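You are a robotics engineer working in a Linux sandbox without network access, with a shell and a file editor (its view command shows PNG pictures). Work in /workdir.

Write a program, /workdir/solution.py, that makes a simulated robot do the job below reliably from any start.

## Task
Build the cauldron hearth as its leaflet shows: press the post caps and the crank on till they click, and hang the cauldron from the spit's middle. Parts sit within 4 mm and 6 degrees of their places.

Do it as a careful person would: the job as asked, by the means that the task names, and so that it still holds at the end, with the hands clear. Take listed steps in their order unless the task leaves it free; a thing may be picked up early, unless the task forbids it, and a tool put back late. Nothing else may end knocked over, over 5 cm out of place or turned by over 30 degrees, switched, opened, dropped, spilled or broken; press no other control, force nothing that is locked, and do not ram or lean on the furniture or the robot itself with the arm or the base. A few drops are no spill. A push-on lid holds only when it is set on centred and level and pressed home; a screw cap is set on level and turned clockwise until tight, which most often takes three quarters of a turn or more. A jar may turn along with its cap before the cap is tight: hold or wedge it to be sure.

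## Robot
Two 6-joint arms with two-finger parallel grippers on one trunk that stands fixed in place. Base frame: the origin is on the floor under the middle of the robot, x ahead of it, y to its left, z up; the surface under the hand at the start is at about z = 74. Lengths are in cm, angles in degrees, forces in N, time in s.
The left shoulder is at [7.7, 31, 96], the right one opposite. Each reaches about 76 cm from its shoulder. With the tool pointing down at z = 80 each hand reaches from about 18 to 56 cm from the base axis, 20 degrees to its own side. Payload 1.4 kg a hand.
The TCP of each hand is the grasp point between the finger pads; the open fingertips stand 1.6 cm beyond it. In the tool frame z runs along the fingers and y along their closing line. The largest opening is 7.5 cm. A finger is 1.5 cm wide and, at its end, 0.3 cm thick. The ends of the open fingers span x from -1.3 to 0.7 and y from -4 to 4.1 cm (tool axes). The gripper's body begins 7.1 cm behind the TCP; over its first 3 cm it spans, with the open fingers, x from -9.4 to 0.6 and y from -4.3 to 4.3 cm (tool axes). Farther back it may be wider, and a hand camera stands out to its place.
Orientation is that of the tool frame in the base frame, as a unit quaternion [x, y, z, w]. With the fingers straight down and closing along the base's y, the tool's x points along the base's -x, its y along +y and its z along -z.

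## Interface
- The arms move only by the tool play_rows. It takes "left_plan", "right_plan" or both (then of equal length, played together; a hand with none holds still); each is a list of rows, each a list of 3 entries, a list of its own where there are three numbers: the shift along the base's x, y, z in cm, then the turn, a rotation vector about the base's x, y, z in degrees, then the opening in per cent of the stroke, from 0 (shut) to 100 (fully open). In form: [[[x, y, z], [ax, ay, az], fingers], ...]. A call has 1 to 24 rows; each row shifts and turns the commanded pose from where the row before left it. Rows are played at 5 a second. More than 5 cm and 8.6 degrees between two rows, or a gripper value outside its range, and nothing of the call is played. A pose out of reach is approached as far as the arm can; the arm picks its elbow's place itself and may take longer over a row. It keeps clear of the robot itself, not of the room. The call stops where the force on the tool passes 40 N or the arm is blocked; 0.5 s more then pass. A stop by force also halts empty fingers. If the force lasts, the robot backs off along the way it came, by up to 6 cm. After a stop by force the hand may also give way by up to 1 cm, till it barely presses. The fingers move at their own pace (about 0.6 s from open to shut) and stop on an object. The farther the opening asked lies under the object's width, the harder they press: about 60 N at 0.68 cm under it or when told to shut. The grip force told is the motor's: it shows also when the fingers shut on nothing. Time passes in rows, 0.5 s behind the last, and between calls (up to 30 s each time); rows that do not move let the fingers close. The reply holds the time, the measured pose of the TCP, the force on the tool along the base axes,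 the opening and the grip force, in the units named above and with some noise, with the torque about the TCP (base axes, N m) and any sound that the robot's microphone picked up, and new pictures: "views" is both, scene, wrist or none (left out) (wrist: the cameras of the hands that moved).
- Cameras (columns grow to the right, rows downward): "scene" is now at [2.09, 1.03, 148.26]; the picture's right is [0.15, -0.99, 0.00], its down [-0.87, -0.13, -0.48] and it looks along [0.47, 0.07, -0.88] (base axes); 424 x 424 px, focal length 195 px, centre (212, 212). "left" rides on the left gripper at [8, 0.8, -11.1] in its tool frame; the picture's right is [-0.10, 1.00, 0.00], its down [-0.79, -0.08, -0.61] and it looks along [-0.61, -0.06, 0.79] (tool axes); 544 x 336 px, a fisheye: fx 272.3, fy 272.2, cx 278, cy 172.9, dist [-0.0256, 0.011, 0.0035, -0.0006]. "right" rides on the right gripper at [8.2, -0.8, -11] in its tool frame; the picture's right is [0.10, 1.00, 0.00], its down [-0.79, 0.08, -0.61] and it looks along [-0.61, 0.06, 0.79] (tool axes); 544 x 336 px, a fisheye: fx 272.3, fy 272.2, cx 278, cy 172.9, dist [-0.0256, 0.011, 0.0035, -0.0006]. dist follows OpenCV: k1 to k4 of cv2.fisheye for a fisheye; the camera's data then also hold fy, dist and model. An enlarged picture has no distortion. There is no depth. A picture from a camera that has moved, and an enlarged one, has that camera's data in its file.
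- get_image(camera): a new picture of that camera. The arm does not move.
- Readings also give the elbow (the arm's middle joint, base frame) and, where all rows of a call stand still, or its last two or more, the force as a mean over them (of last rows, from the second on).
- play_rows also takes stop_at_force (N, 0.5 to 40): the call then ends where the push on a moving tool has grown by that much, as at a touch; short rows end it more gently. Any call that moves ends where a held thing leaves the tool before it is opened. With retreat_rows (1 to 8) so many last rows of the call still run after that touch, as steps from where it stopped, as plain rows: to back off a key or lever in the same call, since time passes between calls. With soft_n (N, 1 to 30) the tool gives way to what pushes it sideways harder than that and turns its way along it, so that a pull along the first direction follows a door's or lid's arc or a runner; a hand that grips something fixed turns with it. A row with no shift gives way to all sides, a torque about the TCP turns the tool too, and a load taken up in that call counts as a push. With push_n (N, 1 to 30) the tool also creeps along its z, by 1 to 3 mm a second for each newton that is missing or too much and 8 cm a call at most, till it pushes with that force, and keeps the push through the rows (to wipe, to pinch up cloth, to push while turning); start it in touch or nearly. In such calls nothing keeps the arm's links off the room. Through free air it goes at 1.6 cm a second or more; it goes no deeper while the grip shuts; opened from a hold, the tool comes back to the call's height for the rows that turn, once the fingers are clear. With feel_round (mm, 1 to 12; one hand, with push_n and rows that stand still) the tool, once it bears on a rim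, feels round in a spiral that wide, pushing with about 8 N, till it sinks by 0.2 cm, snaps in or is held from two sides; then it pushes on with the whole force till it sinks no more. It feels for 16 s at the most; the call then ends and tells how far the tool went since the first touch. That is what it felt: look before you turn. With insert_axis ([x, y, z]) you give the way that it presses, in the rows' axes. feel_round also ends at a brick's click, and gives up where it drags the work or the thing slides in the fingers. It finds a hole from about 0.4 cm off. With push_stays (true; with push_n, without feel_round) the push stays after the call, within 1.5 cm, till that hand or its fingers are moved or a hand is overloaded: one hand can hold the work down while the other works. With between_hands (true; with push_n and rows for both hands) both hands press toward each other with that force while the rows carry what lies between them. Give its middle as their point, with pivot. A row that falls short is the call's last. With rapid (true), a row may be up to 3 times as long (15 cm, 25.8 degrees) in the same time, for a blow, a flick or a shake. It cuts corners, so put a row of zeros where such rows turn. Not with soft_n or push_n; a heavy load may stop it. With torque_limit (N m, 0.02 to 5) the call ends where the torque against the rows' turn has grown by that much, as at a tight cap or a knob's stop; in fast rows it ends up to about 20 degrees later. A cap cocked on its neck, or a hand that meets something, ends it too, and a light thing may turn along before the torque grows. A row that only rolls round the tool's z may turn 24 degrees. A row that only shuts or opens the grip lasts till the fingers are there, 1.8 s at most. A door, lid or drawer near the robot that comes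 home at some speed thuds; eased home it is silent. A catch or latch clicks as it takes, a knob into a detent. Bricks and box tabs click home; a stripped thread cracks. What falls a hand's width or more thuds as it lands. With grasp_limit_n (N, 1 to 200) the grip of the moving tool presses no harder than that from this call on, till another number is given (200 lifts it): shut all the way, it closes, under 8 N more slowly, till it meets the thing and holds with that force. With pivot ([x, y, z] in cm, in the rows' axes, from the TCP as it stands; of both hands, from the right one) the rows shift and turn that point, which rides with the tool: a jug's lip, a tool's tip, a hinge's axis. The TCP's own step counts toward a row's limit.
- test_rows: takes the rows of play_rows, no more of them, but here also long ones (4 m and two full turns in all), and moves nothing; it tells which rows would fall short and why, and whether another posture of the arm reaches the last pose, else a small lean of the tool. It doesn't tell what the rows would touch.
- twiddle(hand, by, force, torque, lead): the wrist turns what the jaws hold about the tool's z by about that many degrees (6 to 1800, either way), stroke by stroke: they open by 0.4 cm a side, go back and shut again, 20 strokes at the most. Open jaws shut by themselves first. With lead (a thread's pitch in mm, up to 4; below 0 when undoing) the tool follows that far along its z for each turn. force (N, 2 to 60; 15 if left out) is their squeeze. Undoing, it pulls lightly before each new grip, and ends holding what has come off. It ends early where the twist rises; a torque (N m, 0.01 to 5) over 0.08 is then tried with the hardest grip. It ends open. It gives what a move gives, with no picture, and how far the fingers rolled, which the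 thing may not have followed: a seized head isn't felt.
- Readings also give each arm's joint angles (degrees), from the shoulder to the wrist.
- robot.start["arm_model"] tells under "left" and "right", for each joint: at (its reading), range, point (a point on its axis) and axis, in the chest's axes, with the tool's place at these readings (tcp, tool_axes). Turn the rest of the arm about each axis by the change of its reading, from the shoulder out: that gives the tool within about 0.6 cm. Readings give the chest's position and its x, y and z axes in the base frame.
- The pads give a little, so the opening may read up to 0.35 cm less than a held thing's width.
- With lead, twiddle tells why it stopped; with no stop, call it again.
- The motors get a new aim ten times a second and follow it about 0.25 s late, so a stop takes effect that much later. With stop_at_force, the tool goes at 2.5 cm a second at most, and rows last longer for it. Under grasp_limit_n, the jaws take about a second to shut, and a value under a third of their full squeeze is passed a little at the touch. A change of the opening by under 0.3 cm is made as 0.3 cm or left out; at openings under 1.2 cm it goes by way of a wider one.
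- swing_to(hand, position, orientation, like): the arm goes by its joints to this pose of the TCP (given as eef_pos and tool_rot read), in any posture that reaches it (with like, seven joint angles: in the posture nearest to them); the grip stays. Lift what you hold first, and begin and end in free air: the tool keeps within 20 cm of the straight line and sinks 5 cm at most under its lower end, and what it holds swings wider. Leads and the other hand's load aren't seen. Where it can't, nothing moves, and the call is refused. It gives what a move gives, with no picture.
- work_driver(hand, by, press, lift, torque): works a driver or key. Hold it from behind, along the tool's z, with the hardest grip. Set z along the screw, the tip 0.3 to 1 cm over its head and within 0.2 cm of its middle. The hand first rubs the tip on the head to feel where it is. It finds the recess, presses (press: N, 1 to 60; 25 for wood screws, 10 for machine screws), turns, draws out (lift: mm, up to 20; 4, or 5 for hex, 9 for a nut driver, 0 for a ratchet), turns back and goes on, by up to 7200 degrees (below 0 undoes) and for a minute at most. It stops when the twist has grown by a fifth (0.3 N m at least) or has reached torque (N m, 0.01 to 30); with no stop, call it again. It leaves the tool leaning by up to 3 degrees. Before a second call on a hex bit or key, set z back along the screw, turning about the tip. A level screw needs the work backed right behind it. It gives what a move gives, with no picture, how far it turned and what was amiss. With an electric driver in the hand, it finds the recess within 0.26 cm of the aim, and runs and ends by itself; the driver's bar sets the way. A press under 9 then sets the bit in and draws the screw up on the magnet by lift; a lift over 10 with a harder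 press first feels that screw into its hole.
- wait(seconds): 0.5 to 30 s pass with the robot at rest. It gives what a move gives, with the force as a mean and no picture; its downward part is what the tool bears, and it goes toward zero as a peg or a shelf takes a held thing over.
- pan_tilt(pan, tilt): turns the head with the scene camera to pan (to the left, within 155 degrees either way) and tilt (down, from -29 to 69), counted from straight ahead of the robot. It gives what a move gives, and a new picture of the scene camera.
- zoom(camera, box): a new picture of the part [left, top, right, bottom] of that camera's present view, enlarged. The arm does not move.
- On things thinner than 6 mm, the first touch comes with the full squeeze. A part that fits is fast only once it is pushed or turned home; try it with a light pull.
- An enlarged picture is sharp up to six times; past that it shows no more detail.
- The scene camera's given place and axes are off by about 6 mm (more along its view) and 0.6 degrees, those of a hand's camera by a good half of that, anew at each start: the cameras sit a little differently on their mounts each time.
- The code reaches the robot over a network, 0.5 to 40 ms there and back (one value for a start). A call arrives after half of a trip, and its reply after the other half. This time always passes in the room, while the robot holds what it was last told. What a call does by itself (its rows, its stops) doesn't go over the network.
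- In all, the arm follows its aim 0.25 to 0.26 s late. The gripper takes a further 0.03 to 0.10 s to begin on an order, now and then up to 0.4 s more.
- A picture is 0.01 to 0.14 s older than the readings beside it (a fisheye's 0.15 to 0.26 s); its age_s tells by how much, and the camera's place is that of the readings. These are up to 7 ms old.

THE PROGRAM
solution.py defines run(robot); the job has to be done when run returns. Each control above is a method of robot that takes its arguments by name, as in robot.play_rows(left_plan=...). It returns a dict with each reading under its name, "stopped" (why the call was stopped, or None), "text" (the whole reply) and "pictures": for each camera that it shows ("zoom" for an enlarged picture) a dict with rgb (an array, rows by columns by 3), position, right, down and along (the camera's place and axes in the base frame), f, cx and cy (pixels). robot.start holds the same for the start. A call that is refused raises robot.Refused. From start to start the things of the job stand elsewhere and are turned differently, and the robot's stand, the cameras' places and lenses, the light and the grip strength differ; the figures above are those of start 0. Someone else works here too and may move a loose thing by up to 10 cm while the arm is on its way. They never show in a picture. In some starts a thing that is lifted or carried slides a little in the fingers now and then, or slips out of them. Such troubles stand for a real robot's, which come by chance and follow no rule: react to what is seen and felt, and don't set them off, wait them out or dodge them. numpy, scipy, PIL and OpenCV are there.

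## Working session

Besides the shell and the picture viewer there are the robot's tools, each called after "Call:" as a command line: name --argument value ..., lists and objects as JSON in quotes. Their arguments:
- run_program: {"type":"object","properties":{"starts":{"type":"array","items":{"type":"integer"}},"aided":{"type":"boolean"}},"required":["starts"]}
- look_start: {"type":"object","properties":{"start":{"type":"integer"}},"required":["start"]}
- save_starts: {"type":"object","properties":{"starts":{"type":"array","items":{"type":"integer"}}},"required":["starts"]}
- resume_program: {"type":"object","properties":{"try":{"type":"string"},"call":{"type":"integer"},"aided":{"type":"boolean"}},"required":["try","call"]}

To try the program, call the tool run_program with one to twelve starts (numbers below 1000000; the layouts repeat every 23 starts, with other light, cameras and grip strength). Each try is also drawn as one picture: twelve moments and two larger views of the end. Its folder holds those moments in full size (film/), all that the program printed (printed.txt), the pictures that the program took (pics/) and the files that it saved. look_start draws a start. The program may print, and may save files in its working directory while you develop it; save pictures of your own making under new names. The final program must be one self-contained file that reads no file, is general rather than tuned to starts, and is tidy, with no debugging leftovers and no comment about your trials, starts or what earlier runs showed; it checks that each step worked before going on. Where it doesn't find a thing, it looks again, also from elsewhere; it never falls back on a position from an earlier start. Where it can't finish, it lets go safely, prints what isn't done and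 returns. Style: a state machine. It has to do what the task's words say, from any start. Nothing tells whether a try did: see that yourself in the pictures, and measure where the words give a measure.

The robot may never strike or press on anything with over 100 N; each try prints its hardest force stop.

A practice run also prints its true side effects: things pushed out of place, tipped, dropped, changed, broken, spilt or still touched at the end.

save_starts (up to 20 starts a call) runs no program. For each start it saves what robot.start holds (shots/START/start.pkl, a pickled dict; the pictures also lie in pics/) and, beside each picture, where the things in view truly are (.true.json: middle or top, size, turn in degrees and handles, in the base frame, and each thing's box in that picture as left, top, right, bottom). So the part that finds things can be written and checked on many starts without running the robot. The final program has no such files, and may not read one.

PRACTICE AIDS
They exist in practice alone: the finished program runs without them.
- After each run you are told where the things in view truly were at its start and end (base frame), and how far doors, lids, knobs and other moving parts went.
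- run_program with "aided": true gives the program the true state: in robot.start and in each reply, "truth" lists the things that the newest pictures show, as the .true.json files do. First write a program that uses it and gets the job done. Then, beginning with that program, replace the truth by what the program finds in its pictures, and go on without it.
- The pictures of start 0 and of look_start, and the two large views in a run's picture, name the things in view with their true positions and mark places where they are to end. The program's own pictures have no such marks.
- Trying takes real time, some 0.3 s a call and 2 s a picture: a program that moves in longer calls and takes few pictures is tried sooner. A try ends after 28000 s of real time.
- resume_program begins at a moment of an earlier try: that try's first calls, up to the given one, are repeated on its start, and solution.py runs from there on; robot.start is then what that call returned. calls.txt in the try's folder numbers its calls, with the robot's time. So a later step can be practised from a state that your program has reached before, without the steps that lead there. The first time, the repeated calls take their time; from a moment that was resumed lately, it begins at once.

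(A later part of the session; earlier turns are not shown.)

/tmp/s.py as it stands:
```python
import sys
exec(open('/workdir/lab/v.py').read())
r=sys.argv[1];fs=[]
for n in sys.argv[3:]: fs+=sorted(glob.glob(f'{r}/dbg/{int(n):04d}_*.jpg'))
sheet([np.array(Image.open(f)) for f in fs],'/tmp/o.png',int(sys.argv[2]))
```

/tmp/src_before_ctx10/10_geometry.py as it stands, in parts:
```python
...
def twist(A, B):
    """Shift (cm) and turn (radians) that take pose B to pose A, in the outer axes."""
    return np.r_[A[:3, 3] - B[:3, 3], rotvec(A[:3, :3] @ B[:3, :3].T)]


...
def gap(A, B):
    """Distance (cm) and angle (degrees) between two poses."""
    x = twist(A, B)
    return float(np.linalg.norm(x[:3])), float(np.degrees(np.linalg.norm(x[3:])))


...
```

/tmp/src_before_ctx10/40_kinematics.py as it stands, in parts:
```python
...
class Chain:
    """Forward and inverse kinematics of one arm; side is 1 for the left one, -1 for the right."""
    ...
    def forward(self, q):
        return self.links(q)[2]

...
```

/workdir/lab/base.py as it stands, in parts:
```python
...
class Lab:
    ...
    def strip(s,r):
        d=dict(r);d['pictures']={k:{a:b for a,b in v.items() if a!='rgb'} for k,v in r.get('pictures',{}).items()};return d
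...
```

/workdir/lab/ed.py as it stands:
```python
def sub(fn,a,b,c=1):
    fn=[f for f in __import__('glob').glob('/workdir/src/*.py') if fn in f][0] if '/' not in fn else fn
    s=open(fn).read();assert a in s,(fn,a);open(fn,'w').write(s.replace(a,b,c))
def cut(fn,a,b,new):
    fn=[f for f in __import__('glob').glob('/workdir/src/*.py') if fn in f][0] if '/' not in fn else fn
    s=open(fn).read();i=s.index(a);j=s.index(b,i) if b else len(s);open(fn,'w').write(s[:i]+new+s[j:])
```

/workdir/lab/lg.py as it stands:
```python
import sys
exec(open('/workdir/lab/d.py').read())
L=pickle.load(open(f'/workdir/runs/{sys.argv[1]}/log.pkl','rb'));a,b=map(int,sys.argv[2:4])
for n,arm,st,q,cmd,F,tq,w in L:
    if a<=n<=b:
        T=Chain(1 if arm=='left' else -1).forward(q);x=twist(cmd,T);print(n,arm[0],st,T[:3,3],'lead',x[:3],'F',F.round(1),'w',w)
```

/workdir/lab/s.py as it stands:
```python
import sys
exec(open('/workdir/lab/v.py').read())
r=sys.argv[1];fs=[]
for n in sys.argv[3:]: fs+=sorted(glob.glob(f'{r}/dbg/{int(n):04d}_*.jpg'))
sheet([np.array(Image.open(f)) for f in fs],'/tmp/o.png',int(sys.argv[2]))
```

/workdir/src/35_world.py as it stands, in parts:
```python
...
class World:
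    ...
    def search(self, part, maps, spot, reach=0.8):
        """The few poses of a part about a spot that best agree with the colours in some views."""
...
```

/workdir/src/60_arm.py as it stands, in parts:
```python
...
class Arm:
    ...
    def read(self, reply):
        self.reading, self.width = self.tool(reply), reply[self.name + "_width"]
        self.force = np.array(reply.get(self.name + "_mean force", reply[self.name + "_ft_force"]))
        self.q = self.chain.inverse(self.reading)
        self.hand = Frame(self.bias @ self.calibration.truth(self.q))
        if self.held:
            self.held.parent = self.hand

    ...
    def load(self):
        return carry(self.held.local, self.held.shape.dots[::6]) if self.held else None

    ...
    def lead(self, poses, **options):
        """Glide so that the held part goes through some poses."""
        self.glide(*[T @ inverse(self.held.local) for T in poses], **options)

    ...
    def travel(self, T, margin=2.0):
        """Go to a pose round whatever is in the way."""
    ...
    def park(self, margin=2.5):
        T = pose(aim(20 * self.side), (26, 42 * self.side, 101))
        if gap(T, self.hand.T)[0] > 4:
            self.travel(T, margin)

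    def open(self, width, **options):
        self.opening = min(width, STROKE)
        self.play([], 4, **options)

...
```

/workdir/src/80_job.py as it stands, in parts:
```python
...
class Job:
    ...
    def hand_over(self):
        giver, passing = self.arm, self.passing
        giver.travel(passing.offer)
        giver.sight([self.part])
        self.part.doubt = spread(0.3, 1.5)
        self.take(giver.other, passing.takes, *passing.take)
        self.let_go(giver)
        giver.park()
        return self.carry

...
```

```bash
cd /workdir && cat > /tmp/e4.py <<'EOF'
exec(open('/workdir/lab/ed.py').read())
sub('80_','''        giver.travel(passing.offer)
''','''        giver.other.park()
        giver.travel(passing.offer)
''')
EOF
python3 /tmp/e4.py; awk '($1>=125 && $1<=215)' runs/037_start116/full.txt | grep -v "guess\| at " | cut -c1-150 | head -40
```

```text
126 see post [0.98 0.89] h 0.27 p 0.06 0.2 e [0.08 0.05 0.33] tilt 89.9/90 ray -2.2%
131 - set_down 55s
131 - choose 0s
131 plan flame left w 0.90 pad [-0.3 0. 3.2] z [0.3 -0.4 -0.9] off 3.00
135 see flame [0. 0.94] h 0.04 p 0.09 1.7 e [0.15 0.04 0. ] tilt 25.6/25 ray 0.3%
137 see flame [0. 0.94] h 0.03 p 0.02 0.8 e [0.14 0.04 0.01] tilt 25.5/25 ray 0.3%
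144 - pick 12s
145 see flame [0. 0.8] h 0.01 p 0.13 0.8 e [0.25 -0.05 0.04] tilt 25.0/25 ray 1.1%
147 > stopped in row 4 (left hand): the held thing left the tool; the commanded pose is now the measured one
147 setback: stopped in row 4 (left hand): the held thing left the tool; the commanded pose is now the measured one
151 - recover 2s
163 inspect flame True [0.22 0.73] [60.1 9. 76.7] e [-1.05 1.49 0. ] tilt 89.7/90 ray 1.0%
163 - choose 21s
163 plan flame left w 3.55 pad [0. 0. 1.2] z [0.4 -0.1 -0.9] off 4.50
166 see flame [0.99 0.74] h 0.23 p 0.10 0.9 e [-1.05 1.41 0.02] tilt 90.0/90 ray -6.7%
168 see flame [1. 0.74] h 0.03 p 0.01 0.3 e [-1.05 1.41 0.03] tilt 89.8/90 ray -8.0%
174 - pick 22s
175 see flame [0.99 0.72] h 0.06 p 0.04 0.6 e [-1.07 1.49 0.05] tilt 89.4/90 ray -10.0%
175 - carry 5s
177 see flame [0.92 0.61] h 0.18 p 0.01 0.2 e [-1.69 0.01 0.85] tilt 65.2/115 ray -10.6%
178 setback: no way leads there
180 - recover 1s
181 see flame [0.91 0.79] h 0.04 p 0.01 0.5 e [0.08 0.11 0.05] tilt 115.7/115 ray -0.1%
181 - carry 6s
183 see flame [0. 0.89] h 0.00 p 0.01 0.5 e [-0.03 0.09 0.17] tilt 22.7/23 ray 0.1%
186 see flame [0.9 0.94] h 0.09 p 0.11 0.7 e [0.01 0.12 0.08] tilt 23.1/23 ray -0.3%
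188 see flame [0.93 0.9] h 0.04 p 0.03 0.3 e [0.01 0.15 0.09] tilt 23.1/23 ray -0.4%
197 - hand_over 16s
198 see flame [0.95 0.85] h 0.05 p 0.09 0.3 e [0.03 0.05 0.01] tilt 23.4/23 ray 0.3%
199 - carry 3s
201 see flame [0.81 0.85] h 0.08 p 0.01 0.4 e [0.04 0.08 0.01] tilt 0.2/1 ray 0.4%
204 see flame [0.86 0.92] h 0.02 p 0.00 0.3 e [-0.04 0.04 0.05] tilt 0.4/1 ray -0.3%
209 see flame [0.88 0.92] h 0.04 p 0.01 0.1 e [0.02 0.02 -0.01] tilt 0.1/1 ray 0.2%
214 - insert 11s
```

```bash
cd /workdir && awk '($1>=540 && $1<=720)' runs/037_start116/full.txt | grep -v "guess" | awk '{if($2=="at" && $1<640) next; print}' | cut -c1-130 | head -80
```

```text
540 see spit [0.92 0.84 0.98 0.94] h 0.16 p 0.39 3.1 e [0.06 0. -0.12] tilt 92.9/88 ray 0.5%
543 - insert 19s
546 see spit [0.93 0.88 0.93 0.94] h 0.14 p 0.06 0.2 e [0.05 0.09 -0.11] tilt 90.3/91 ray 0.9%
547 - push 5s
550 - release 2s
551 see spit [0.89 0.89 0.92 0.96] h 0.04 p 0.06 0.2 e [0.08 0.11 -0.16] tilt 90.6/90 ray 1.0%
551 miss [-0.17 0.19 0.58]
551 placed spit miss [-0.17 0.19 0.58] true off [0.1 0. -0.] 944s
551 - choose 0s
551 plan cap left w 2.00 pad [0. 0. 1.] z [0.1 -0. -1.] off 3.00
555 see cap [0. 0.86] h 0.02 p 0.08 3.0 e [0.01 0.34 -0.12] tilt 28.1/25 ray 0.5%
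557 see cap [0. 0.92] h 0.08 p 0.09 1.2 e [-0.03 0.36 -0.04] tilt 27.1/25 ray -0.1%
562 - pick 13s
563 see cap [0. 0.88] h 0.02 p 0.03 1.0 e [-0.01 0.43 -0.05] tilt 26.7/25 ray 0.0%
563 setback: the cap can't be put on as it is held
565 - recover 1s
566 see cap [0. 0.87] h 0.02 p 0.02 0.6 e [-0.09 0.43 -0.04] tilt 26.3/25 ray -0.3%
568 see cap [0. 0.91] h 0.00 p 0.01 1.1 e [-0.15 0.32 0.15] tilt 1.3/1 ray -1.4%
573 - set_down 26s
577 inspect cap True [0.57 0.9] [36. 16.9 76.] e [0.03 0.22 0.03] tilt 1.2/0 ray -0.8%
577 - choose 5s
577 plan cap left w 2.00 pad [-0.2 0. 1.3] z [0.5 -0.1 -0.9] off 3.00
580 see cap [0. 0.9] h 0.04 p 0.09 0.7 e [0.05 0.23 -0.06] tilt 0.6/0 ray 0.1%
582 see cap [0. 0.89] h 0.05 p 0.05 0.0 e [0.05 0.28 -0.06] tilt 0.5/0 ray 0.1%
587 - pick 8s
588 see cap [0.33 0.87] h 0.05 p 0.04 0.7 e [-0.01 0.26 -0.15] tilt 0.2/0 ray -0.0%
589 - carry 3s
591 see cap [0. 0.93 0.99] h 0.05 p 0.01 0.2 e [0.11 -0.06 -0.05] tilt 0.6/0 ray 0.8%
593 see cap [0. 0.89 0.97] h 0.04 p 0.01 0.2 e [0.04 -0.04 -0.03] tilt 0.7/1 ray 0.3%
597 see cap [0. 0.89 0.98] h 0.01 p 0.00 0.1 e [0.09 -0.01 -0.03] tilt 0.1/0 ray 0.6%
602 - insert 9s
604 see cap [0. 0.88 1. ] h 0.06 p 0.01 0.1 e [0.12 -0.01 -0.03] tilt 0.3/0 ray 0.8%
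605 - push 4s
611 > heard: snap
616 - press 13s
619 - release 2s
620 see cap [0. 0.93 0.99] h 0.02 p 0.02 0.1 e [0.1 -0.04 -0. ] tilt 0.3/0 ray 0.5%
620 miss [0.01 0.04 1.38]
620 placed cap miss [0.01 0.04 1.38] true off [-0.1 0. 0.] 1034s
620 - choose 0s
620 plan cap left w 2.00 pad [-0.3 0. 1.2] z [0.6 0.1 -0.8] off 3.00
624 see cap [0. 0.86] h 0.03 p 0.09 1.4 e [0.02 0.4 -0.09] tilt 23.4/24 ray 1.2%
626 see cap [0. 0.82] h 0.02 p 0.02 0.2 e [0.02 0.4 -0.08] tilt 23.2/24 ray 1.3%
631 - pick 13s
632 see cap [0. 0.92] h 0.01 p 0.03 0.3 e [0.14 0.32 -0.13] tilt 23.2/24 ray 2.0%
634 - carry 6s
636 see cap [0. 0.91 0.99] h 0.13 p 0.02 0.1 e [-0.01 -0.05 0.04] tilt 0.9/1 ray -0.1%
638 see cap [0. 0.86 0.97] h 0.05 p 0.01 0.1 e [-0.01 0.03 0.01] tilt 0.6/1 ray -0.1%
640 at [-0.04 0. 1.55] [-0.3 -0. 0.2] F [0.9 -1.2 0.2] w 1.91
641 see cap [0. 0.88 0.95] h 0.09 p 0.01 0.1 e [0.02 0.01 0.09] tilt 0.6/1 ray 0.1%
642 at [0.02 0.14 1.32] [0.1 0.1 0.] F [1. -0.8 0.] w 1.91
643 at [0.04 -0.02 1.31] [-0.1 0. -0.1] F [1. -1.2 0.4] w 1.91
644 at [-0.07 0. 0.16] [0.1 0.1 0.] F [1.4 -1.4 0.5] w 1.91
644 - insert 8s
645 at [-0.01 -0.04 0.21] [-0.3 -0.1 -0.] F [1.2 -0.9 0.] w 1.91
646 see cap [0. 0.88 0.99] h 0.01 p 0.00 0.1 e [-0.05 0.01 0.02] tilt 0.6/0 ray -0.4%
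647 at [-0.08 0.08 -0. ] [0.1 0.2 -0.] F [1.3 -0.9 2.6] w 1.91
647 - push 4s
648 at [-0.11 0.1 -0.05] [0.1 -0. -0.] F [0.2 0. 3.4] w 1.91
649 at [-0.12 0. -0.12] [-0. 0.1 -0.1] F [-0.2 0.7 5.3] w 1.91
650 at [-0.21 0.1 -0.22] [0.5 0.5 -0.1] F [0.3 0.4 6.9] w 1.91
651 at [-0.25 0.01 -0.33] [0.3 0.4 -0.2] F [0.5 -0.3 9.4] w 1.91
652 at [-0.28 0.11 -0.47] [0.5 0.5 0.] F [-0.3 0.4 11.7] w 1.91
653 at [-0.2 0.07 -0.52] [0.5 -0. -0.1] F [-0. -0.2 12.9] w 1.91
654 at [-0.04 0.05 -0.39] [0.4 -0.4 0.1] F [-0.3 -0.1 10.6] w 1.91
655 at [-0.04 0.12 -0.24] [0.6 -0.3 0.5] F [-0.9 1.1 7.1] w 1.91
656 at [0.04 0.09 -0.11] [0.3 -0.6 0.6] F [0.5 -1.2 5.] w 1.91
657 at [-0.02 0.16 0.04] [0.2 -0.5 0.4] F [-0.5 0.9 1.4] w 1.91
658 at [-0.04 0.02 0.46] [0.1 -0.3 0.2] F [-1.1 1.6 -0.4] w 1.91
659 see cap [0. 0.9 0.98] h 0.11 p 0.00 0.1 e [0.11 0.08 0.06] tilt 0.7/0 ray 0.6%
659 setback: the cap hasn't gone on
662 - recover 3s
663 see cap [0. 0.87] h 0.02 p 0.02 0.1 e [0.05 0.08 0.11] tilt 1.2/1 ray 0.2%
664 - carry 1s
666 see cap [0. 0.9 0.98] h 0.10 p 0.01 0.2 e [-0.04 0.08 0. ] tilt 0.8/0 ray -0.3%
667 at [-0.03 0.07 1.99] [0.4 0.3 -0.] F [0.6 -0.4 0.3] w 1.91
668 see cap [0. 0.89 0.98] h 0.14 p 0.00 0.0 e [0.07 0.05 0.07] tilt 0.4/1 ray 0.4%
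669 at [-0.01 0.06 1.53] [0.1 0.1 -0.1] F [2.1 -2.8 0.3] w 1.91
670 see cap [0. 0.9 0.97] h 0.03 p 0.01 0.1 e [0.09 0.1 0.02] tilt 0.3/0 ray 0.6%
671 at [0.01 0.04 1.28] [0.2 0.1 -0.1] F [2. -2.5 0.5] w 1.91
```

```bash
cd /workdir && grep -n "CAP_DEPTH" src/30_kit.py | head -2; awk '($1>=466 && $1<=720)' runs/037_start117/full.txt | grep -v "guess" | awk '{if($2=="at" && !($1>=560 && $1<=572) && !($1>=664 && $1<=672)) next; if($2=="see" && $1>505) next; print}' | cut -c1-130 | head -80; python3 lab/lg.py 037_start117 563 571 | cut -c3-110
```

```text
5:POST_LENGTH, FORK_DEPTH, CAP_DEPTH = 16.2, 2.0, 0.92
467 - press 21s
470 - release 3s
471 see cap [0. 0.92 1. ] h 0.03 p 0.03 0.3 e [-0.01 -0.04 0. ] tilt 0.6/0 ray -0.0%
471 miss [-0. 0.01 0.96]
471 placed cap miss [-0. 0.01 0.96] true off [0. 0. -0.] 820s
471 - choose 0s
471 plan cap left w 2.00 pad [0. 0. 0.7] z [0. -0.2 -1.] off 4.50
474 see cap [0. 0.71] h 0.12 p 0.35 2.2 e [-0.47 0.1 0.24] tilt 121.2/124 ray -2.4%
476 see cap [0. 0.63] h 0.10 p 0.10 0.4 e [-0.47 0.04 0.17] tilt 121.3/124 ray -2.4%
480 setback: the fingers missed the cap
485 see post [0.93 0.99] h 0.04 p 0.00 0.2 e [-0.03 0.01 0.01] tilt 0.1/0 ray -0.1%
487 see post [0.94 0.94] h 0.10 p 0.01 0.3 e [0.05 0.05 0. ] tilt 0.2/0 ray -0.0%
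487 - recover 10s
491 inspect cap True [0.51 0.89] [26.3 28.2 74.9] e [-0.36 0.17 0.11] tilt 123.2/124 ray 0.5%
491 - choose 8s
491 plan cap left w 2.80 pad [0. 0. 0.7] z [-0.1 0. -1.] off 4.50
495 see cap [0. 0.83] h 0.02 p 0.07 0.3 e [-0.38 0.18 0.18] tilt 123.2/124 ray -1.7%
497 see cap [0. 0.9] h 0.05 p 0.07 0.3 e [-0.37 0.19 0.12] tilt 122.9/124 ray -1.7%
502 - pick 15s
503 see cap [0. 0.9] h 0.01 p 0.09 0.8 e [-0.39 0.05 0.03] tilt 122.1/124 ray -1.5%
503 setback: the cap can't be put on as it is held
505 - recover 2s
513 - set_down 24s
517 inspect cap True [0.57 0.89] [33.4 35.3 75.8] e [-0.23 0.2 0.1] tilt 124.0/124 ray 0.4%
517 - choose 6s
517 plan cap left w 2.80 pad [0. -0.2 0.4] z [-0.4 0. -0.9] off 3.00
527 - pick 16s
528 - carry 5s
543 - hand_over 21s
546 - carry 8s
560 at [-0.03 0.05 1.33] [0.1 -0.1 0.] F [0.2 0.1 0.4] w 1.94
561 at [-0.17 -0.08 0.07] [-0.4 0.5 -0.] F [-0.2 0.1 0.8] w 1.94
561 - insert 10s
562 at [-0.02 -0.06 0.08] [-0.1 0.1 -0.3] F [0.1 0.1 0.4] w 1.94
564 at [-0.1 0.04 0.01] [-0.1 0.3 0.] F [-0.8 -0.4 3.1] w 1.94
564 - push 4s
565 at [-0.08 0.02 -0.02] [0.2 0.1 -0.] F [0. 0.2 4.2] w 1.94
566 at [-0.12 0.07 -0.08] [0.2 0.1 0.2] F [0. 0. 5.8] w 1.94
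567 at [-0.04 0.09 -0.15] [0.5 0.1 -0.1] F [-0.4 -0.6 7.7] w 1.94
568 at [-0.02 0.15 -0.25] [0.7 -0.1 0.] F [-0.6 -0.6 9.5] w 1.94
569 at [-0.02 0.15 -0.37] [0.8 -0.1 -0.] F [-0.4 0.4 11.6] w 1.94
570 > stopped in row 5 (right hand): the arm was blocked; the commanded pose is now the measured one
570 at [0.65 0.43 0.96] [3.7 -3.3 -1.3] F [-0.5 -0.2 12.8] w 1.94
570 setback: stopped in row 5 (right hand): the arm was blocked; the commanded pose is now the measured one
574 - recover 4s
576 - carry 1s
607 - insert 28s
610 - push 4s
616 > stopped in row 5 (right hand): the arm was blocked; the commanded pose is now the measured one
616 setback: stopped in row 5 (right hand): the arm was blocked; the commanded pose is now the measured one
618 - recover 2s
628 - set_down 31s
632 inspect cap True [0.42 0.85] [36.8 -23.1 76.3] e [-0.08 -0.05 0.03] tilt 89.9/90 ray 0.0%
632 - choose 5s
632 plan cap right w 2.00 pad [-0.3 0. 1.2] z [-0.1 0.6 -0.8] off 3.00
645 - pick 9s
648 - carry 5s
656 - insert 7s
659 - push 4s
664 at [0.33 0.34 -0.3] [1. -0.8 0.1] F [-0.8 -0.1 11.9] w 1.90
665 at [0.33 0.41 -0.43] [1.3 -0.8 -0.] F [-0.7 -0.1 13.3] w 1.90
666 at [0.39 0.51 -0.45] [1.4 -0.9 0.] F [-1.3 -0.6 14.8] w 1.90
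667 at [0.45 0.51 -0.41] [1.4 -1. 0.] F [-1.1 -0.4 13.4] w 1.90
668 at [0.52 0.58 -0.3] [1.6 -1.2 -0.] F [-1. -0.3 9.5] w 1.90
669 at [0.44 0.53 -0.16] [1.3 -1. -0.] F [0.4 0.2 7.6] w 1.90
670 at [0.4 0.4 0.02] [1.2 -1.2 -0.2] F [0.5 0.5 4.] w 1.90
671 at [0.36 0.28 0.09] [0.9 -1. -0.1] F [0.3 0.2 1.2] w 1.90
672 at [0.2 0.09 0.12] [0.2 -0.4 0.] F [0.1 0.2 -0.4] w 1.90
673 - press 15s
676 - release 2s
677 miss [0.1 0.04 0.61]
677 setback: the cap hasn't clicked
683 - recover 7s
683 - choose 0s
683 plan cap right w 2.80 pad [0. -0.4 0.4] z [-0. 0.8 -0.6] off 4.50
697 - pick 11s
700 - push 5s
706 > heard: snap
711 - press 16s
714 - release 2s
564 r push [50.13 -0.6 91.69] lead [-0.96 -0.62 -2.44] F [-0.8 -0.4 3.1] w 1.94
565 r press [50.15 -0.62 91.65] lead [-1.27 -0.79 -3.07] F [0. 0.2 4.2] w 1.94
566 r press [50.11 -0.58 91.59] lead [-1.85 -1.24 -4.45] F [0. 0. 5.8] w 1.94
567 r press [50.19 -0.55 91.52] lead [-2.58 -1.72 -5.76] F [-0.4 -0.6 7.7] w 1.94
568 r press [50.21 -0.5 91.42] lead [-3.28 -2.25 -7.01] F [-0.6 -0.6 9.5] w 1.94
569 r press [50.21 -0.5 91.29] lead [-4.03 -2.78 -8.23] F [-0.4 0.4 11.6] w 1.94
570 r press [50.82 -0.23 92.51] lead [-5.34 -3.56 -10.68] F [-0.5 -0.2 12.8] w 1.94
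571 r recover [50.81 -0.22 92.48] lead [-0.17 -0.09 -0.06] F [-0.2 0. 1.4] w 1.94
```

```bash
cd /workdir && cat > /tmp/m.py <<'EOF'
exec(open('/workdir/lab/d.py').read())
print=__import__("builtins").print
for r in sorted(glob.glob('/workdir/runs/03[3-7]_*')):
    L=pickle.load(open(r+'/log.pkl','rb'));txt=open(r+'/full.txt').read().split('\n')
    snaps=[int(l.split()[0]) for l in txt if 'heard: snap' in l];blk=[int(l.split()[0]) for l in txt if '> stopped' in l and 'blocked' in l]
    P=[l for l in L if l[2]=='press'];groups=[]
    for l in P:
        if groups and l[0]-groups[-1][-1][0]<3: groups[-1].append(l)
        else: groups.append([l])
    out=[]
    for g in groups:
        crank=len({l[1] for l in g})>1;a=g[0][1];ch=Chain(1 if a=='left' else -1)
        s=[n for n in snaps if g[0][0]<=n<=g[-1][0]];b=[n for n in blk if g[0][0]<=n<=g[-1][0]]
        G=[l for l in g if l[1]==a and l[0] not in b];lead=[gap(l[4],ch.forward(l[3])) for l in G];i=int(np.argmax([x[0] for x in lead]))
        F=max(abs(l[5][1 if crank else 2]) for l in G)
        out.append('%s%s F%.0f L%.1f/%.0f%s'%('K' if crank else 'c',a[0],F,*lead[i],' ok' if s else ' BLK' if b else ' NO'))
    print(r[-7:],' | '.join(out))
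EOF
python3 /tmp/m.py
```

```text
start51 cl F15 L5.7/10 ok | cl F15 L10.1/18 ok | Kr F15 L6.2/11 ok
start55 cl F16 L6.1/11 ok | cl F15 L7.9/14 ok
start70 cl F15 L8.0/14 ok | cr F16 L8.1/15 ok | Kr F12 L5.6/9 ok
start72 cl F16 L6.2/12 ok | cl F14 L6.0/11 ok | Kr F13 L6.6/13 ok
start75 cl F14 L5.3/9 ok | cr F16 L6.5/12 ok | Kr F14 L5.5/10 ok
start77 
start92 cl F14 L7.2/13 ok | cl F15 L9.3/16 ok | Kr F21 L9.6/16 NO | Kr F14 L4.0/5 ok
start93 cl F14 L7.5/13 ok | cl F12 L9.4/16 ok | Kr F14 L6.0/11 ok
start94 cl F13 L5.7/12 ok | cl F16 L11.3/22 NO | cr F15 L8.4/15 ok | Kr F10 L5.1/9 ok
start95 cl F15 L5.3/10 ok | cl F15 L5.9/11 ok | Kr F12 L6.4/12 ok
start96 cl F16 L5.4/10 ok | cl F15 L7.3/13 ok | Kr F15 L6.2/12 ok
start97 cl F16 L6.3/11 ok | cl F15 L9.8/17 ok | Kr F14 L5.7/10 ok
start92 
tart100 
tart101 cl F15 L6.4/11 ok | cl F15 L8.5/15 ok | Kr F13 L6.6/11 ok
tart102 cl F16 L10.6/20 ok | cr F14 L6.1/9 ok | Kr F13 L5.6/9 ok
tart103 cl F14 L7.8/14 ok | cl F12 L9.2/16 ok | Kr F20 L9.4/19 NO
start98 cl F17 L5.7/10 ok | cr F16 L5.9/10 ok | Kr F12 L4.8/9 ok
start99 cl F14 L5.3/9 ok | cl F16 L9.0/16 ok | Kr F15 L6.5/12 ok
tart100 cl F13 L5.7/11 ok | cl F15 L9.8/18 ok | Kr F9 L4.0/7 ok
tart102 
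tart103 cl F16 L7.7/14 ok | cl F12 L9.8/17 ok | Kr F13 L5.9/13 ok
tart115 cl F14 L7.5/13 ok | cl F15 L9.2/16 ok | Kr F13 L6.1/11 ok
tart116 cl F14 L8.1/15 ok | cl F13 L9.8/17 NO | cl F14 L10.2/18 NO | cr F15 L6.5/12 ok | Kr F15 L6.3/10 ok
tart117 cl F15 L6.1/11 ok | cr F12 L9.6/17 BLK | cr F12 L9.5/17 BLK | cr F15 L10.7/20 NO | cr F14 L8.0/13 ok | Kr F14 L6.7/10 ok
tart118 cl F14 L5.5/11 ok | cl F16 L6.6/12 ok | Kr F12 L6.5/12 ok
tart119 cl F15 L5.1/9 ok | cl F15 L7.8/14 ok | Kr F14 L6.1/11 ok
```

```bash
cd /workdir && awk '($1>=742 && $1<=1190)' runs/037_start116/full.txt | grep -v "guess\| at \|see post" | cut -c1-140 | head -70; python3 lab/s.py runs/037_start116 5 776 783 786
```

```text
742 see big gear [0.93 0.85 0.92] h 0.05 p 0.23 0.9 e [-0.08 -0.02 0.12] tilt 91.7/88 ray -0.8%
744 see big gear [0.91 0.84 0.96] h 0.02 p 0.02 0.0 e [-0.07 0. 0.05] tilt 90.2/90 ray -0.3%
746 see big gear [0.86 0.84 0.95] h 0.02 p 0.00 0.0 e [-0.03 0.02 0.09] tilt 89.9/90 ray -0.4%
748 - insert 9s
752 - push 6s
755 - release 3s
756 see big gear [0.89 0.87 0.76] h 0.09 p 0.08 0.1 e [-0.01 -0.02 0.09] tilt 90.0/90 ray -0.4%
756 miss [-0.02 0.05 0.36]
756 placed big gear miss [-0.02 0.05 0.36] true off [-0. 0. -0.1] 1204s
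756 - choose 0s
756 plan little gear right w 3.43 pad [-0.3 0. 0.6] z [0. 0.6 -0.8] off 3.00
760 see little gear [0. 0.94] h 0.02 p 0.01 0.2 e [-0.23 -0.16 0.03] tilt 90.4/90 ray -0.3%
760 setback: a pose is out of reach
771 - recover 11s
771 - choose 0s
771 plan little gear right w 3.43 pad [-0.3 0. 0.5] z [0. 0.2 -1.] off 4.50
774 see little gear [0. 0.95] h 0.00 p 0.00 0.1 e [-0.15 -0.16 0.02] tilt 90.4/90 ray 0.0%
776 see little gear [0. 0.93] h 0.17 p 0.08 0.1 e [-0.15 -0.08 0.01] tilt 90.4/90 ray 0.0%
782 > stopped in row 6 (right hand): the held thing left the tool; the commanded pose is now the measured one
782 - pick 12s
783 see little gear [0. 0.34] h 0.06 p 0.02 0.4 e [0.16 0.39 2.58] tilt 89.5/90 ray -16.6%
783 setback: the little gear is slipping from the fingers
795 - recover 11s
806 inspect little gear False [-0.05 0.53] [55.3 -21.6 77.4] e [-0.81 0.03 0.65] tilt 91.0/90 ray -1.5%
812 inspect little gear False [0.08 0.19] [61.5 -41.6 75.1] e [ 5.37 -19.94 -1.61] tilt 38.5/90 ray 67.7%
817 inspect little gear False [0.04 0.19] [53.2 -56.2 75.3] e [-2.88 -34.56 -1.43] tilt 37.6/90 ray -101.8%
845 inspect little gear False [0.25 0.4] [56. -22.1 77.] e [-0.14 -0.41 0.32] tilt 122.2/90 ray -0.8%
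857 inspect little gear False [-0.88 0.08] [55.7 -24.9 76.] e [-0.4 -3.18 -0.73] tilt 165.6/90 ray -11.7%
874 inspect little gear False [-0.37 0.17] [55.3 -41.6 75.7] e [-0.77 -19.88 -0.96] tilt 111.2/90 ray 85.0%
878 inspect little gear False [-0.69 0.08] [56.4 -50.2 75.6] e [ 0.28 -28.49 -1.08] tilt 105.6/90 ray 4.1%
889 inspect little gear False [0.28 0.45] [56. -21.3 76.7] e [-0.15 0.33 -0.05] tilt 80.4/90 ray 0.4%
895 inspect little gear False [-0.91 0.04] [60. -47.9 75.1] e [ 3.93 -26.25 -1.57] tilt 149.5/90 ray 121.2%
909 inspect little gear False [-0.59 0.11] [60.5 -45.2 75.4] e [ 4.45 -23.52 -1.27] tilt 126.9/90 ray -51.8%
916 inspect little gear False [-0.8 0.04] [57.7 -48.6 75.2] e [ 1.6 -26.92 -1.48] tilt 143.8/90 ray 93.3%
941 inspect little gear False [0.1 0.48] [55.7 -21.7 77.5] e [-0.37 -0. 0.83] tilt 86.2/90 ray -3.9%
962 inspect little gear False [0.19 0.46] [55.4 -21.6 77.4] e [-0.67 0.11 0.73] tilt 99.7/90 ray -3.8%
967 setback: the little gear isn't to be found
972 - recover 7s
986 inspect little gear False [0.18 0.4] [56.2 -21.6 77.7] e [0.1 0.05 0.96] tilt 92.6/90 ray -1.8%
992 inspect little gear False [-0.03 0.16] [61.9 -42.3 74.8] e [ 5.8 -20.58 -1.95] tilt 168.6/90 ray -29.9%
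997 inspect little gear False [-0.43 0.16] [52.7 -56.2 75.8] e [-3.38 -34.53 -0.95] tilt 106.0/90 ray 146.4%
1023 inspect little gear False [-0.71 0.13] [57.2 -23.4 76.1] e [1.12 -1.7 -0.56] tilt 158.6/90 ray 1.1%
1044 inspect little gear False [-0.61 0.09] [56.9 -50.6 75.6] e [ 0.78 -28.93 -1.14] tilt 59.2/90 ray 134.7%
1051 inspect little gear False [-0.98 0.01] [61.9 -57. 75.8] e [ 5.82 -35.36 -0.93] tilt 110.5/90 ray -26.9%
1056 inspect little gear False [-0.91 0.04] [59.6 -46.6 75.3] e [ 3.49 -24.94 -1.38] tilt 145.8/90 ray 102.1%
1068 inspect little gear True [0.34 0.9] [56. -21.6 76.7] e [-0.15 0.05 -0.04] tilt 90.1/90 ray 0.4%
1068 - choose 188s
1068 - pick 6s
1072 see crank [0. 0.89] h 0.03 p 0.15 1.8 e [-0.21 -0.13 -0.04] tilt 89.9/90 ray 0.5%
1074 see crank [0. 0.88] h 0.06 p 0.06 0.2 e [-0.23 -0.07 -0.05] tilt 89.8/90 ray 0.5%
1079 - clear_away 15s
1080 see crank [0. 0.89] h 0.02 p 0.11 0.8 e [-0.19 0.05 -0.05] tilt 90.3/90 ray 0.3%
1083 see crank [0.76 0.9] h 0.04 p 0.02 0.3 e [-0.06 0.11 0.21] tilt 90.4/89 ray -1.0%
1088 - set_down 30s
1088 - choose 0s
1088 plan little gear right w 3.43 pad [-0.3 0. -0.1] z [0.1 0.3 -0.9] off 4.50
1091 see little gear [0.93 0.93] h 0.15 p 0.15 0.2 e [-0.11 -0.11 0.05] tilt 89.7/90 ray -0.7%
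1093 see little gear [0.92 0.92] h 0.19 p 0.06 0.1 e [-0.1 -0.06 0.04] tilt 89.8/90 ray -0.4%
1100 - pick 28s
1101 see little gear [0.96 0.92] h 0.06 p 0.00 0.1 e [-0.09 -0.05 0.01] tilt 90.2/90 ray -0.3%
1102 - carry 3s
1103 see little gear [0.93 0.9 0.88 0.82] h 0.07 p 0.02 0.1 e [-0.04 -0.03 0.06] tilt 90.2/90 ray -0.4%
1105 see little gear [0.95 0.91 0.68 0.79] h 0.05 p 0.01 0.1 e [-0.11 -0.02 0. ] tilt 90.2/90 ray -0.3%
1112 see little gear [0.94 0.89 0.53 0.8] h 0.11 p 0.00 0.2 e [-0.02 -0.06 0.05] tilt 90.1/90 ray -0.5%
1117 - insert 14s
1121 - push 7s
1124 - release 5s
1125 see little gear [0.74 0.92 0.92] h 0.22 p 0.53 1.1 e [-0. 0.14 -0.05] tilt 89.8/90 ray 0.7%
1125 miss [0.6 0.2 0.54]
1128 see little gear [0.87 0.89 0.95] h 0.15 p 0.13 0.1 e [-0.03 -0.02 -0.01] tilt 90.0/90 ray -0.0%
```

```bash
cd /workdir && awk '($1>=566 && $1<=600)' runs/037_start115/full.txt | grep -v "guess\| at \|see post" | cut -c1-140 | head -12; python3 lab/lg.py 037_start115 570 577 | cut -c3-110; echo; awk '($1>=585 && $1<=625)' runs/037_start119/full.txt | grep -v "guess\|see post" | cut -c1-140 | head -30; python3 lab/lg.py 037_start116 777 784 | cut -c3-110; grep -n "def holder_shapes" -A22 src/30_kit.py
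```

```text
576 setback: the fingers missed the little gear
586 - recover 14s
592 inspect little gear True [0.41 0.9] [55.3 -17.1 76.6] e [0.2 0.03 -0.05] tilt 90.3/90 ray 0.1%
592 - choose 23s
592 plan little gear right w 3.43 pad [-0.4 0. 0.4] z [-0.1 -0. -1.] off 4.50
596 see little gear [0. 0.94] h 0.01 p 0.00 0.2 e [0.27 0.09 0.05] tilt 90.2/90 ray -0.5%
598 see little gear [0. 0.92] h 0.03 p 0.02 0.2 e [0.28 0.1 0.06] tilt 90.3/90 ray -0.6%
570 r pick [55.19 -17.39 77.46] lead [-0.17 0.31 -0.46] F [-0.3 -1.5 0.8] w 4.75
571 r pick [55.33 -17.35 77.42] lead [-0.39 0.53 -0.85] F [-0.2 -2.6 1.8] w 4.75
572 r pick [55.25 -17.31 77.4] lead [-0.37 0.72 -0.91] F [-1. -3.1 2.1] w 4.75
573 r pick [55.38 -16.72 77.21] lead [-0.59 0.32 -0.54] F [0.2 -1.6 1.4] w 4.75
574 r pick [55.33 -16.75 77.16] lead [-0.57 0.01 -0.45] F [0.1 -0.7 2.1] w 4.75
575 r pick [55.6 -16.75 77.09] lead [-0.65 0.01 -0.34] F [2.5 -1. 1.2] w 3.89
576 r pick [55.6 -16.75 77.09] lead [-0.65 0.01 -0.34] F [2.7 -1. 1.] w 3.89
577 r recover [55.61 -16.77 77.07] lead [-0.34 0.11 -0.5] F [-3.7 -1.7 2.6] w 3.86

585 at [0.13 1.03 0.02] [0.3 -0. -0.] F [-1.7 -2.2 -1.3] w 4.99
586 at [0.1 1.3 0.01] [0. -0. -0.3] F [1. -0.5 1.2] w 4.99
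587 at [0.17 0.93 -0.03] [-0.4 0. -0.5] F [0.6 0.2 0.6] w 4.99
587 - push 6s
588 at [0.16 0.96 -0.01] [-0.9 0. -0.9] F [-2. -2.2 -1.3] w 4.99
590 - release 2s
591 see big gear [0.89 0.9 0.81] h 0.06 p 0.06 0.1 e [-0.05 -0.01 0.1] tilt 90.0/90 ray -0.5%
591 miss [-0.01 0.04 0.71]
591 placed big gear miss [-0.01 0.04 0.71] true off [0.1 0. -0.1] 938s
591 - choose 0s
591 plan little gear right w 3.43 pad [-0.3 0. 0.6] z [0. 0.6 -0.8] off 3.00
595 see little gear [0. 0.91] h 0.03 p 0.02 0.2 e [-0.19 -0.23 0.01] tilt 90.2/90 ray -0.4%
597 see little gear [0. 0.93] h 0.21 p 0.10 0.4 e [-0.25 -0.16 0.03] tilt 90.3/90 ray -0.1%
606 > stopped in row 2 (right hand): the held thing left the tool; the commanded pose is now the measured one
606 setback: stopped in row 2 (right hand): the held thing left the tool; the commanded pose is now the measured one
614 - recover 9s
614 - choose 0s
614 plan little gear right w 3.43 pad [-0.3 0. 0.5] z [0. 0.2 -1.] off 4.50
618 see little gear [0. 0.93] h 0.01 p 0.01 0.6 e [-0.16 -0.05 -0.04] tilt 90.3/90 ray 0.2%
620 see little gear [0. 0.93] h 0.06 p 0.03 0.1 e [-0.17 -0.02 -0.04] tilt 90.2/90 ray 0.2%
777 r pick [54.93 -21.76 78.83] lead [0.37 -0.26 0.33] F [1.2 -0. -0.1] w 4.88
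778 r pick [55.15 -21.79 79.17] lead [0.29 -0.32 0.34] F [-1.3 -0.1 -0.4] w 4.88
779 r pick [55.27 -21.55 77.77] lead [0.18 -0.2 0.1] F [-0. 0.1 0.4] w 4.88
780 r pick [55.26 -21.51 77.79] lead [0.19 -0.24 0.08] F [0.1 -0.2 0.9] w 3.38
781 r pick [55.26 -21.51 77.79] lead [0.19 -0.24 0.08] F [0.7 0. 1.1] w 3.38
782 r pick [55.25 -21.38 80.56] lead [0.35 -0.33 0.94] F [-1.9 1. 0.3] w 0.00
784 r recover [55.31 -21.45 80.62] lead [0.24 -0.26 0.36] F [-0.2 0. 0.2] w 0.00
33:def holder_shapes():
34-    """The stands and cradles on the board, and the brackets round the slab."""
35-    blocks = [(7.8, 30, 3.2, 2.4, 1.5), (7.8, 24.2, 2.4, 3.2, 1.5), (7, -18.4, 4.7, 1.9, 1.0),
36-              (7, -23.9, 6.2, 1.9, 1.0), (-13.3, -17.5, 2.1, 2.1, 1.2), (-12.8, -24, 2.1, 2.1, 1.2),
37-              (0.4, -30, 1.0, 2.0, 1.7), (-6.6, -30, 1.0, 2.0, 1.7)]
38-    blocks += [(7 * i, 11.5 * j, 2.4, 2.4, 1.0) for i in (1, -1) for j in (1, -1)]
39-    return [Shape([prism(rectangle(a, b, 0, (x, y)), (BOARD_Z, BOARD_Z + h), "holder")]) for x, y, a, b, h in blocks]
40-
41-
42-def bevelled(x, y, z, bevel, colour, centre=(0, 0)):
43-    """A block whose upper edges are chamfered."""
44-    layers = [(x, y, z[0]), (x, y, z[1] - bevel), (x - 2 * bevel, y - 2 * bevel, z[1])]
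45-    return Solid(np.vstack([rectangle(*layer, centre) for layer in layers]), colour)
46-
47-
48-def flame_shape():
49-    return Shape([lathe([(1.7, 0), (1.785, 0.085), (1.785, 1.83), (1.635, 1.98)], "white", n=32),
50-                  lathe([(0.28, 1.98), (0.47, 2.53), (0.28, 3.3), (0, 3.8)], "orange", n=12)])
51-
52-
53-def ring_shape():
54-    profile = [(0.63, 0), (1, 0.44), (1, 1.08), (0.6, 1.36)]
55-    stone = np.vstack([circle(r, z, 12) for r, z in profile]) * (0.5, 0.62, 1) + (2.42, 0, 0)
```

```bash
cd /workdir && cat > /tmp/st.py <<'EOF'
import glob,re,sys,collections
C=collections.defaultdict(lambda:[0,0]);S=collections.Counter()
for r in sorted(glob.glob('/workdir/runs/%s_*'%sys.argv[1])):
    cur=None;out=[]
    for l in open(r+'/full.txt'):
        if ' plan ' in l: cur=l.strip();n=int(l.split()[0])
        elif cur and ('setback' in l or '- carry' in l or '- push' in l or '- steady' in l or 'left the tool' in l):
            ok='setback' not in l and 'left the tool' not in l or "can't be put" in l
            k=re.search(r'plan (.*) (left|right) w (\S+)',cur);C[k[1],k[3]][0]+=1;C[k[1],k[3]][1]+=not ok
            if k[1]==sys.argv[2]: out.append(cur[cur.index('pad'):cur.index('off')]+('ok' if ok else l.split(':')[-1][:22].strip()))
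            cur=None
        if 'setback' in l: S[re.sub(r'row \d+ \(\w+ hand\)','',l.split('setback:')[1].strip())[:50]]+=1
    print(r[-7:],' | '.join(out))
print(dict(C));print(S.most_common())
EOF
python3 /tmp/st.py '03[3-7]' 'little gear'
```

```text
start51 pad [-0.3 0. 0.6] z [0. 0.6 -0.8] the fingers missed th | pad [0.2 0. 0.7] z [0.1 0.8 -0.6] the fingers missed th | pad [-0.3 0. 0.5] z [0.3 0.3 -0.9] the fingers missed th | pad [0.3 0. 0.6] z [0.2 0.6 -0.8] the fingers missed th | pad [-0.3 0. 0.6] z [0.1 0.5 -0.9] the fingers missed th | pad [0.3 0. 0.6] z [0.1 0.6 -0.8] the fingers missed th | pad [-0.3 0. 0.5] z [0. 0.2 -1.] ok
start55 pad [-0.3 0. 0.6] z [-0. 0.6 -0.8] the fingers missed th | pad [0.2 0. 0.7] z [-0.1 0.8 -0.7] the fingers missed th | pad [-0.3 0. 0.6] z [-0.1 0.5 -0.9] the held thing left t | pad [0.3 0. 0.6] z [-0.1 0.6 -0.8] a pose is out of reac | pad [0.2 0. 0.7] z [0.1 0.8 -0.6] the fingers missed th | pad [-0.3 0. 0.6] z [0.2 0.5 -0.8] the fingers missed th | pad [0.2 0. 0.7] z [0.1 0.8 -0.6] the fingers missed th | pad [-0.3 0. 0.5] z [0.3 0.3 -0.9] the fingers missed th
start70 pad [-0.3 0. 0.6] z [-0. 0.6 -0.8] a pose is out of reac | pad [0.2 0. 0.7] z [0. 0.8 -0.6] the fingers missed th | pad [-0.3 0. 0.5] z [0.1 0.2 -1.] ok
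start72 pad [-0.3 0. 0.6] z [0. 0.6 -0.8] ok
start75 pad [-0.3 0. 0.6] z [0. 0.6 -0.8] ok
start77 
start92 pad [-0.3 0. 0.6] z [-0. 0.6 -0.8] ok
start93 pad [-0.3 0. 0.6] z [0. 0.6 -0.8] the force on the tool | pad [0.3 0. 0.6] z [0. 0.6 -0.8] ok | pad [0. 0. 0.4] z [0. -0.2 -1.] ok
start94 pad [-0.3 0. 0.6] z [-0. 0.6 -0.8] the little gear isn't | pad [-0.3 0. -0.1] z [0. 0.3 -0.9] ok | pad [-0.1 0. 0.7] z [0.1 0.9 -0.3] ok
start95 pad [-0.3 0. 0.6] z [-0. 0.6 -0.8] ok
start96 pad [-0.3 0. 0.6] z [0. 0.6 -0.8] ok
start97 pad [-0.3 0. 0.6] z [0. 0.6 -0.8] ok
start92 
tart100 
tart101 pad [-0.3 0. 0.6] z [-0. 0.6 -0.8] ok
tart102 pad [-0.3 0. 0.6] z [-0. 0.6 -0.8] ok
tart103 pad [-0.3 0. 0.6] z [-0. 0.6 -0.8] a pose is out of reac | pad [-0.3 0. 0.5] z [0.1 0.2 -1.] ok
start98 pad [-0.3 0. 0.6] z [0. 0.6 -0.8] ok
start99 pad [-0.3 0. 0.6] z [-0. 0.6 -0.8] ok
tart100 pad [-0.3 0. 0.6] z [-0. 0.6 -0.8] ok
tart102 
tart103 pad [-0.3 0. 0.6] z [0. 0.6 -0.8] a pose is out of reac | pad [0.3 0. 0.6] z [0. 0.6 -0.8] ok
tart115 pad [-0.3 0. 0.6] z [-0. 0.6 -0.8] the fingers missed th | pad [-0.4 0. 0.4] z [-0.1 -0. -1.] ok
tart116 pad [-0.3 0. 0.6] z [0. 0.6 -0.8] a pose is out of reac | pad [-0.3 0. 0.5] z [0. 0.2 -1.] the held thing left t | pad [-0.3 0. -0.1] z [0.1 0.3 -0.9] ok | pad [-0.1 0. 0.7] z [0. 0.9 -0.3] ok
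tart117 pad [-0.3 0. 0.6] z [-0. 0.6 -0.8] ok
tart118 pad [-0.3 0. 0.6] z [0. 0.6 -0.8] ok
tart119 pad [-0.3 0. 0.6] z [0. 0.6 -0.8] the held thing left t | pad [-0.3 0. 0.5] z [0. 0.2 -1.] ok
{('flame', '3.55'): [23, 0], ('ring', '5.75'): [26, 0], ('log', '5.40'): [81, 6], ('toadstool', '2.72'): [27, 0], ('pumpkin', '3.35'): [23, 0], ('post', '2.00'): [22, 0], ('post', '1.20'): [26, 0], ('spit', '0.80'): [26, 1], ('cap', '2.80'): [23, 0], ('cap', '2.00'): [39, 3], ('big gear', '5.03'): [23, 0], ('little gear', '3.43'): [49, 24], ('crank', '1.60'): [28, 2], ('cauldron', '5.62'): [6, 0], ('cauldron', '0.38'): [13, 0], ('flame', '0.90'): [6, 3], ('cauldron', '4.96'): [6, 0], ('log', '1.40'): [5, 0], ('pumpkin', '1.00'): [1, 0]}
[('the fingers missed the little gear', 14), ("the cap can't be put on as it is held", 8), ("the pumpkin isn't to be found", 8), ("the spit isn't where it was", 7), ('no grip suits the cap', 7), ('no grip suits the crank', 6), ('no way leads there', 6), ('a pose is out of reach', 5), ('stopped in : the held thing left the tool; the com', 4), ("the log isn't where it was", 3), ("the log doesn't sit right", 3), ('the fingers missed the log', 3), ("the crank doesn't sit right", 3), ("the cap hasn't clicked", 3), ("the cauldron can't be put on as it is held", 3), ("the cauldron doesn't sit right", 2), ("the cap isn't where it was", 2), ("the cap doesn't go in", 2), ("the flame isn't where it was", 2), ('stopped in : the force on the tool changed by as m', 2), ("the little gear doesn't sit right", 2), ("the toadstool doesn't go in", 2), ('stopped in : the arm was blocked; the commanded po', 2), ('the spit has slid in the fingers', 1), ('the spit is slipping from the fingers', 1), ("the little gear can't be put on as it is held", 1), ("the little gear isn't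 where it was", 1), ('the crank is slipping from the fingers', 1), ("the crank isn't where it was", 1), ('the fingers missed the toadstool', 1), ("the toadstool isn't where it was", 1), ("the cap hasn't gone on", 1), ('the little gear is slipping from the fingers', 1), ("the little gear isn't to be found", 1), ('the fingers missed the cap', 1)]
```

```bash
cd /workdir && cat > /tmp/m.py <<'EOF'
exec(open('/workdir/lab/d.py').read())
print=__import__("builtins").print
for r in ['033_start51','033_start55','033_start70','037_start115','037_start119','037_start117','034_start93']:
    r='/workdir/runs/'+r;L=pickle.load(open(r+'/log.pkl','rb'));txt=open(r+'/full.txt').read().split('\n')
    for n0 in [int(l.split()[0]) for l in txt if 'plan little gear' in l][:3]:
        G=[l for l in L if n0<l[0]<n0+30 and l[1]=='right'];k=[i for i,l in enumerate(G) if l[2]!='pick'];G=G[:k[0]] if k else G
        ch=Chain(-1);i=[i for i,l in enumerate(G) if l[7]<4.5 and i>2]
        if not i: continue
        i=i[0];print(r[-7:],n0,'q',G[i-1][3].round().astype(int),'F',G[i-1][5].round(1),'lead',twist(G[i-1][4],ch.forward(G[i-1][3]))[:3].round(1),'w',[l[7] for l in G[i:i+3]],'n',i)
EOF
python3 /tmp/m.py; grep "plan little" runs/033_start51/full.txt | head -2; ls runs/033_start51/dbg | awk -F_ '$1>=590 && $1<=700' | tr '\n' ' '
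```

```text
start51 542 q [-8 69 59 70 54 80] F [-2.1 -3.9  4.1] lead [-0.3  1.2 -1.4] w [1.15, 1.15] n 11
start51 564 q [ -3  48  93  36  41 -97] F [ 0.9 -0.3 -0.1] lead [-0.1  0.2 -0.2] w [3.88, 3.88] n 7
start51 583 q [ -2  40 110  11  70  87] F [-0.8 -0.1  0.4] lead [ 0.2  0.2 -0.2] w [3.84, 3.84] n 5
start55 589 q [ 5 78 40 69 51 95] F [-1.  -0.7  1.6] lead [-0.4  0.4 -0.8] w [3.88, 3.88] n 11
start55 612 q [  9  70  47  59  41 -76] F [-0.1 -0.1 -0.4] lead [ 0.2  0.2 -0.3] w [3.86, 3.86] n 5
start55 628 q [ 7 71 51 60 61 97] F [-3.   0.1  0.6] lead [ 0.1 -0.  -0.2] w [3.84] n 13
start70 982 q [ 2 57 68 50 83 92] F [-1.3 -0.1  0.5] lead [-0.2  0.2 -0.1] w [3.4, 3.4, 3.4] n 5
tart115 556 q [ 0 79 39 72 53 89] F [ 0.1 -0.7  2.1] lead [-0.6  0.  -0.5] w [3.89, 3.89] n 16
tart115 592 q [ 11  67  47  68  92 102] F [0.6 0.1 0.3] lead [-0.1 -0.1 -0.4] w [3.48, 3.48, 3.48] n 6
tart119 591 q [ 4 63 72 52 48 97] F [-1.6 -6.7  8.2] lead [-0.9  0.7 -1.8] w [0.0] n 12
tart119 614 q [ 14  49  85  40  79 106] F [-0.6 -0.3  0.6] lead [-0.1  0.4 -0.4] w [3.43, 3.43, 3.43] n 6
tart117 756 q [ 5 86 25 79 50 94] F [3.7 0.6 1.1] lead [-0.9  0.4 -0.1] w [3.47, 3.47, 3.47] n 16
start93 631 q [  2  57  69  49  53 -90] F [-0.3 -0.1 -0.1] lead [ 0.1 -0.  -1.1] w [3.39, 3.39, 3.39] n 7
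start93 658 q [ 53  48  85  53  99 -44] F [-0.4 -0.6  0.3] lead [ 0.1 -0.2 -1.3] w [3.46, 3.46, 3.46] n 8
542 plan little gear right w 3.43 pad [-0.3 0. 0.6] z [0. 0.6 -0.8] off 3.00
564 plan little gear right w 3.43 pad [0.2 0. 0.7] z [0.1 0.8 -0.6] off 3.00
0600_0.jpg 0600_1.jpg 0603_0.jpg 0605_0.jpg 0617_0.jpg 0617_1.jpg 0620_0.jpg 0622_0.jpg 0634_0.jpg 0634_1.jpg 0637_0.jpg 0639_0.jpg 0651_0.jpg 0651_1.jpg 0654_0.jpg 0656_0.jpg 0662_0.jpg 0665_0.jpg 0667_0.jpg 0672_0.jpg 0682_0.jpg 0686_0.jpg 0688_0.jpg 0694_0.jpg 0698_0.jpg 0700_0.jpg 
```

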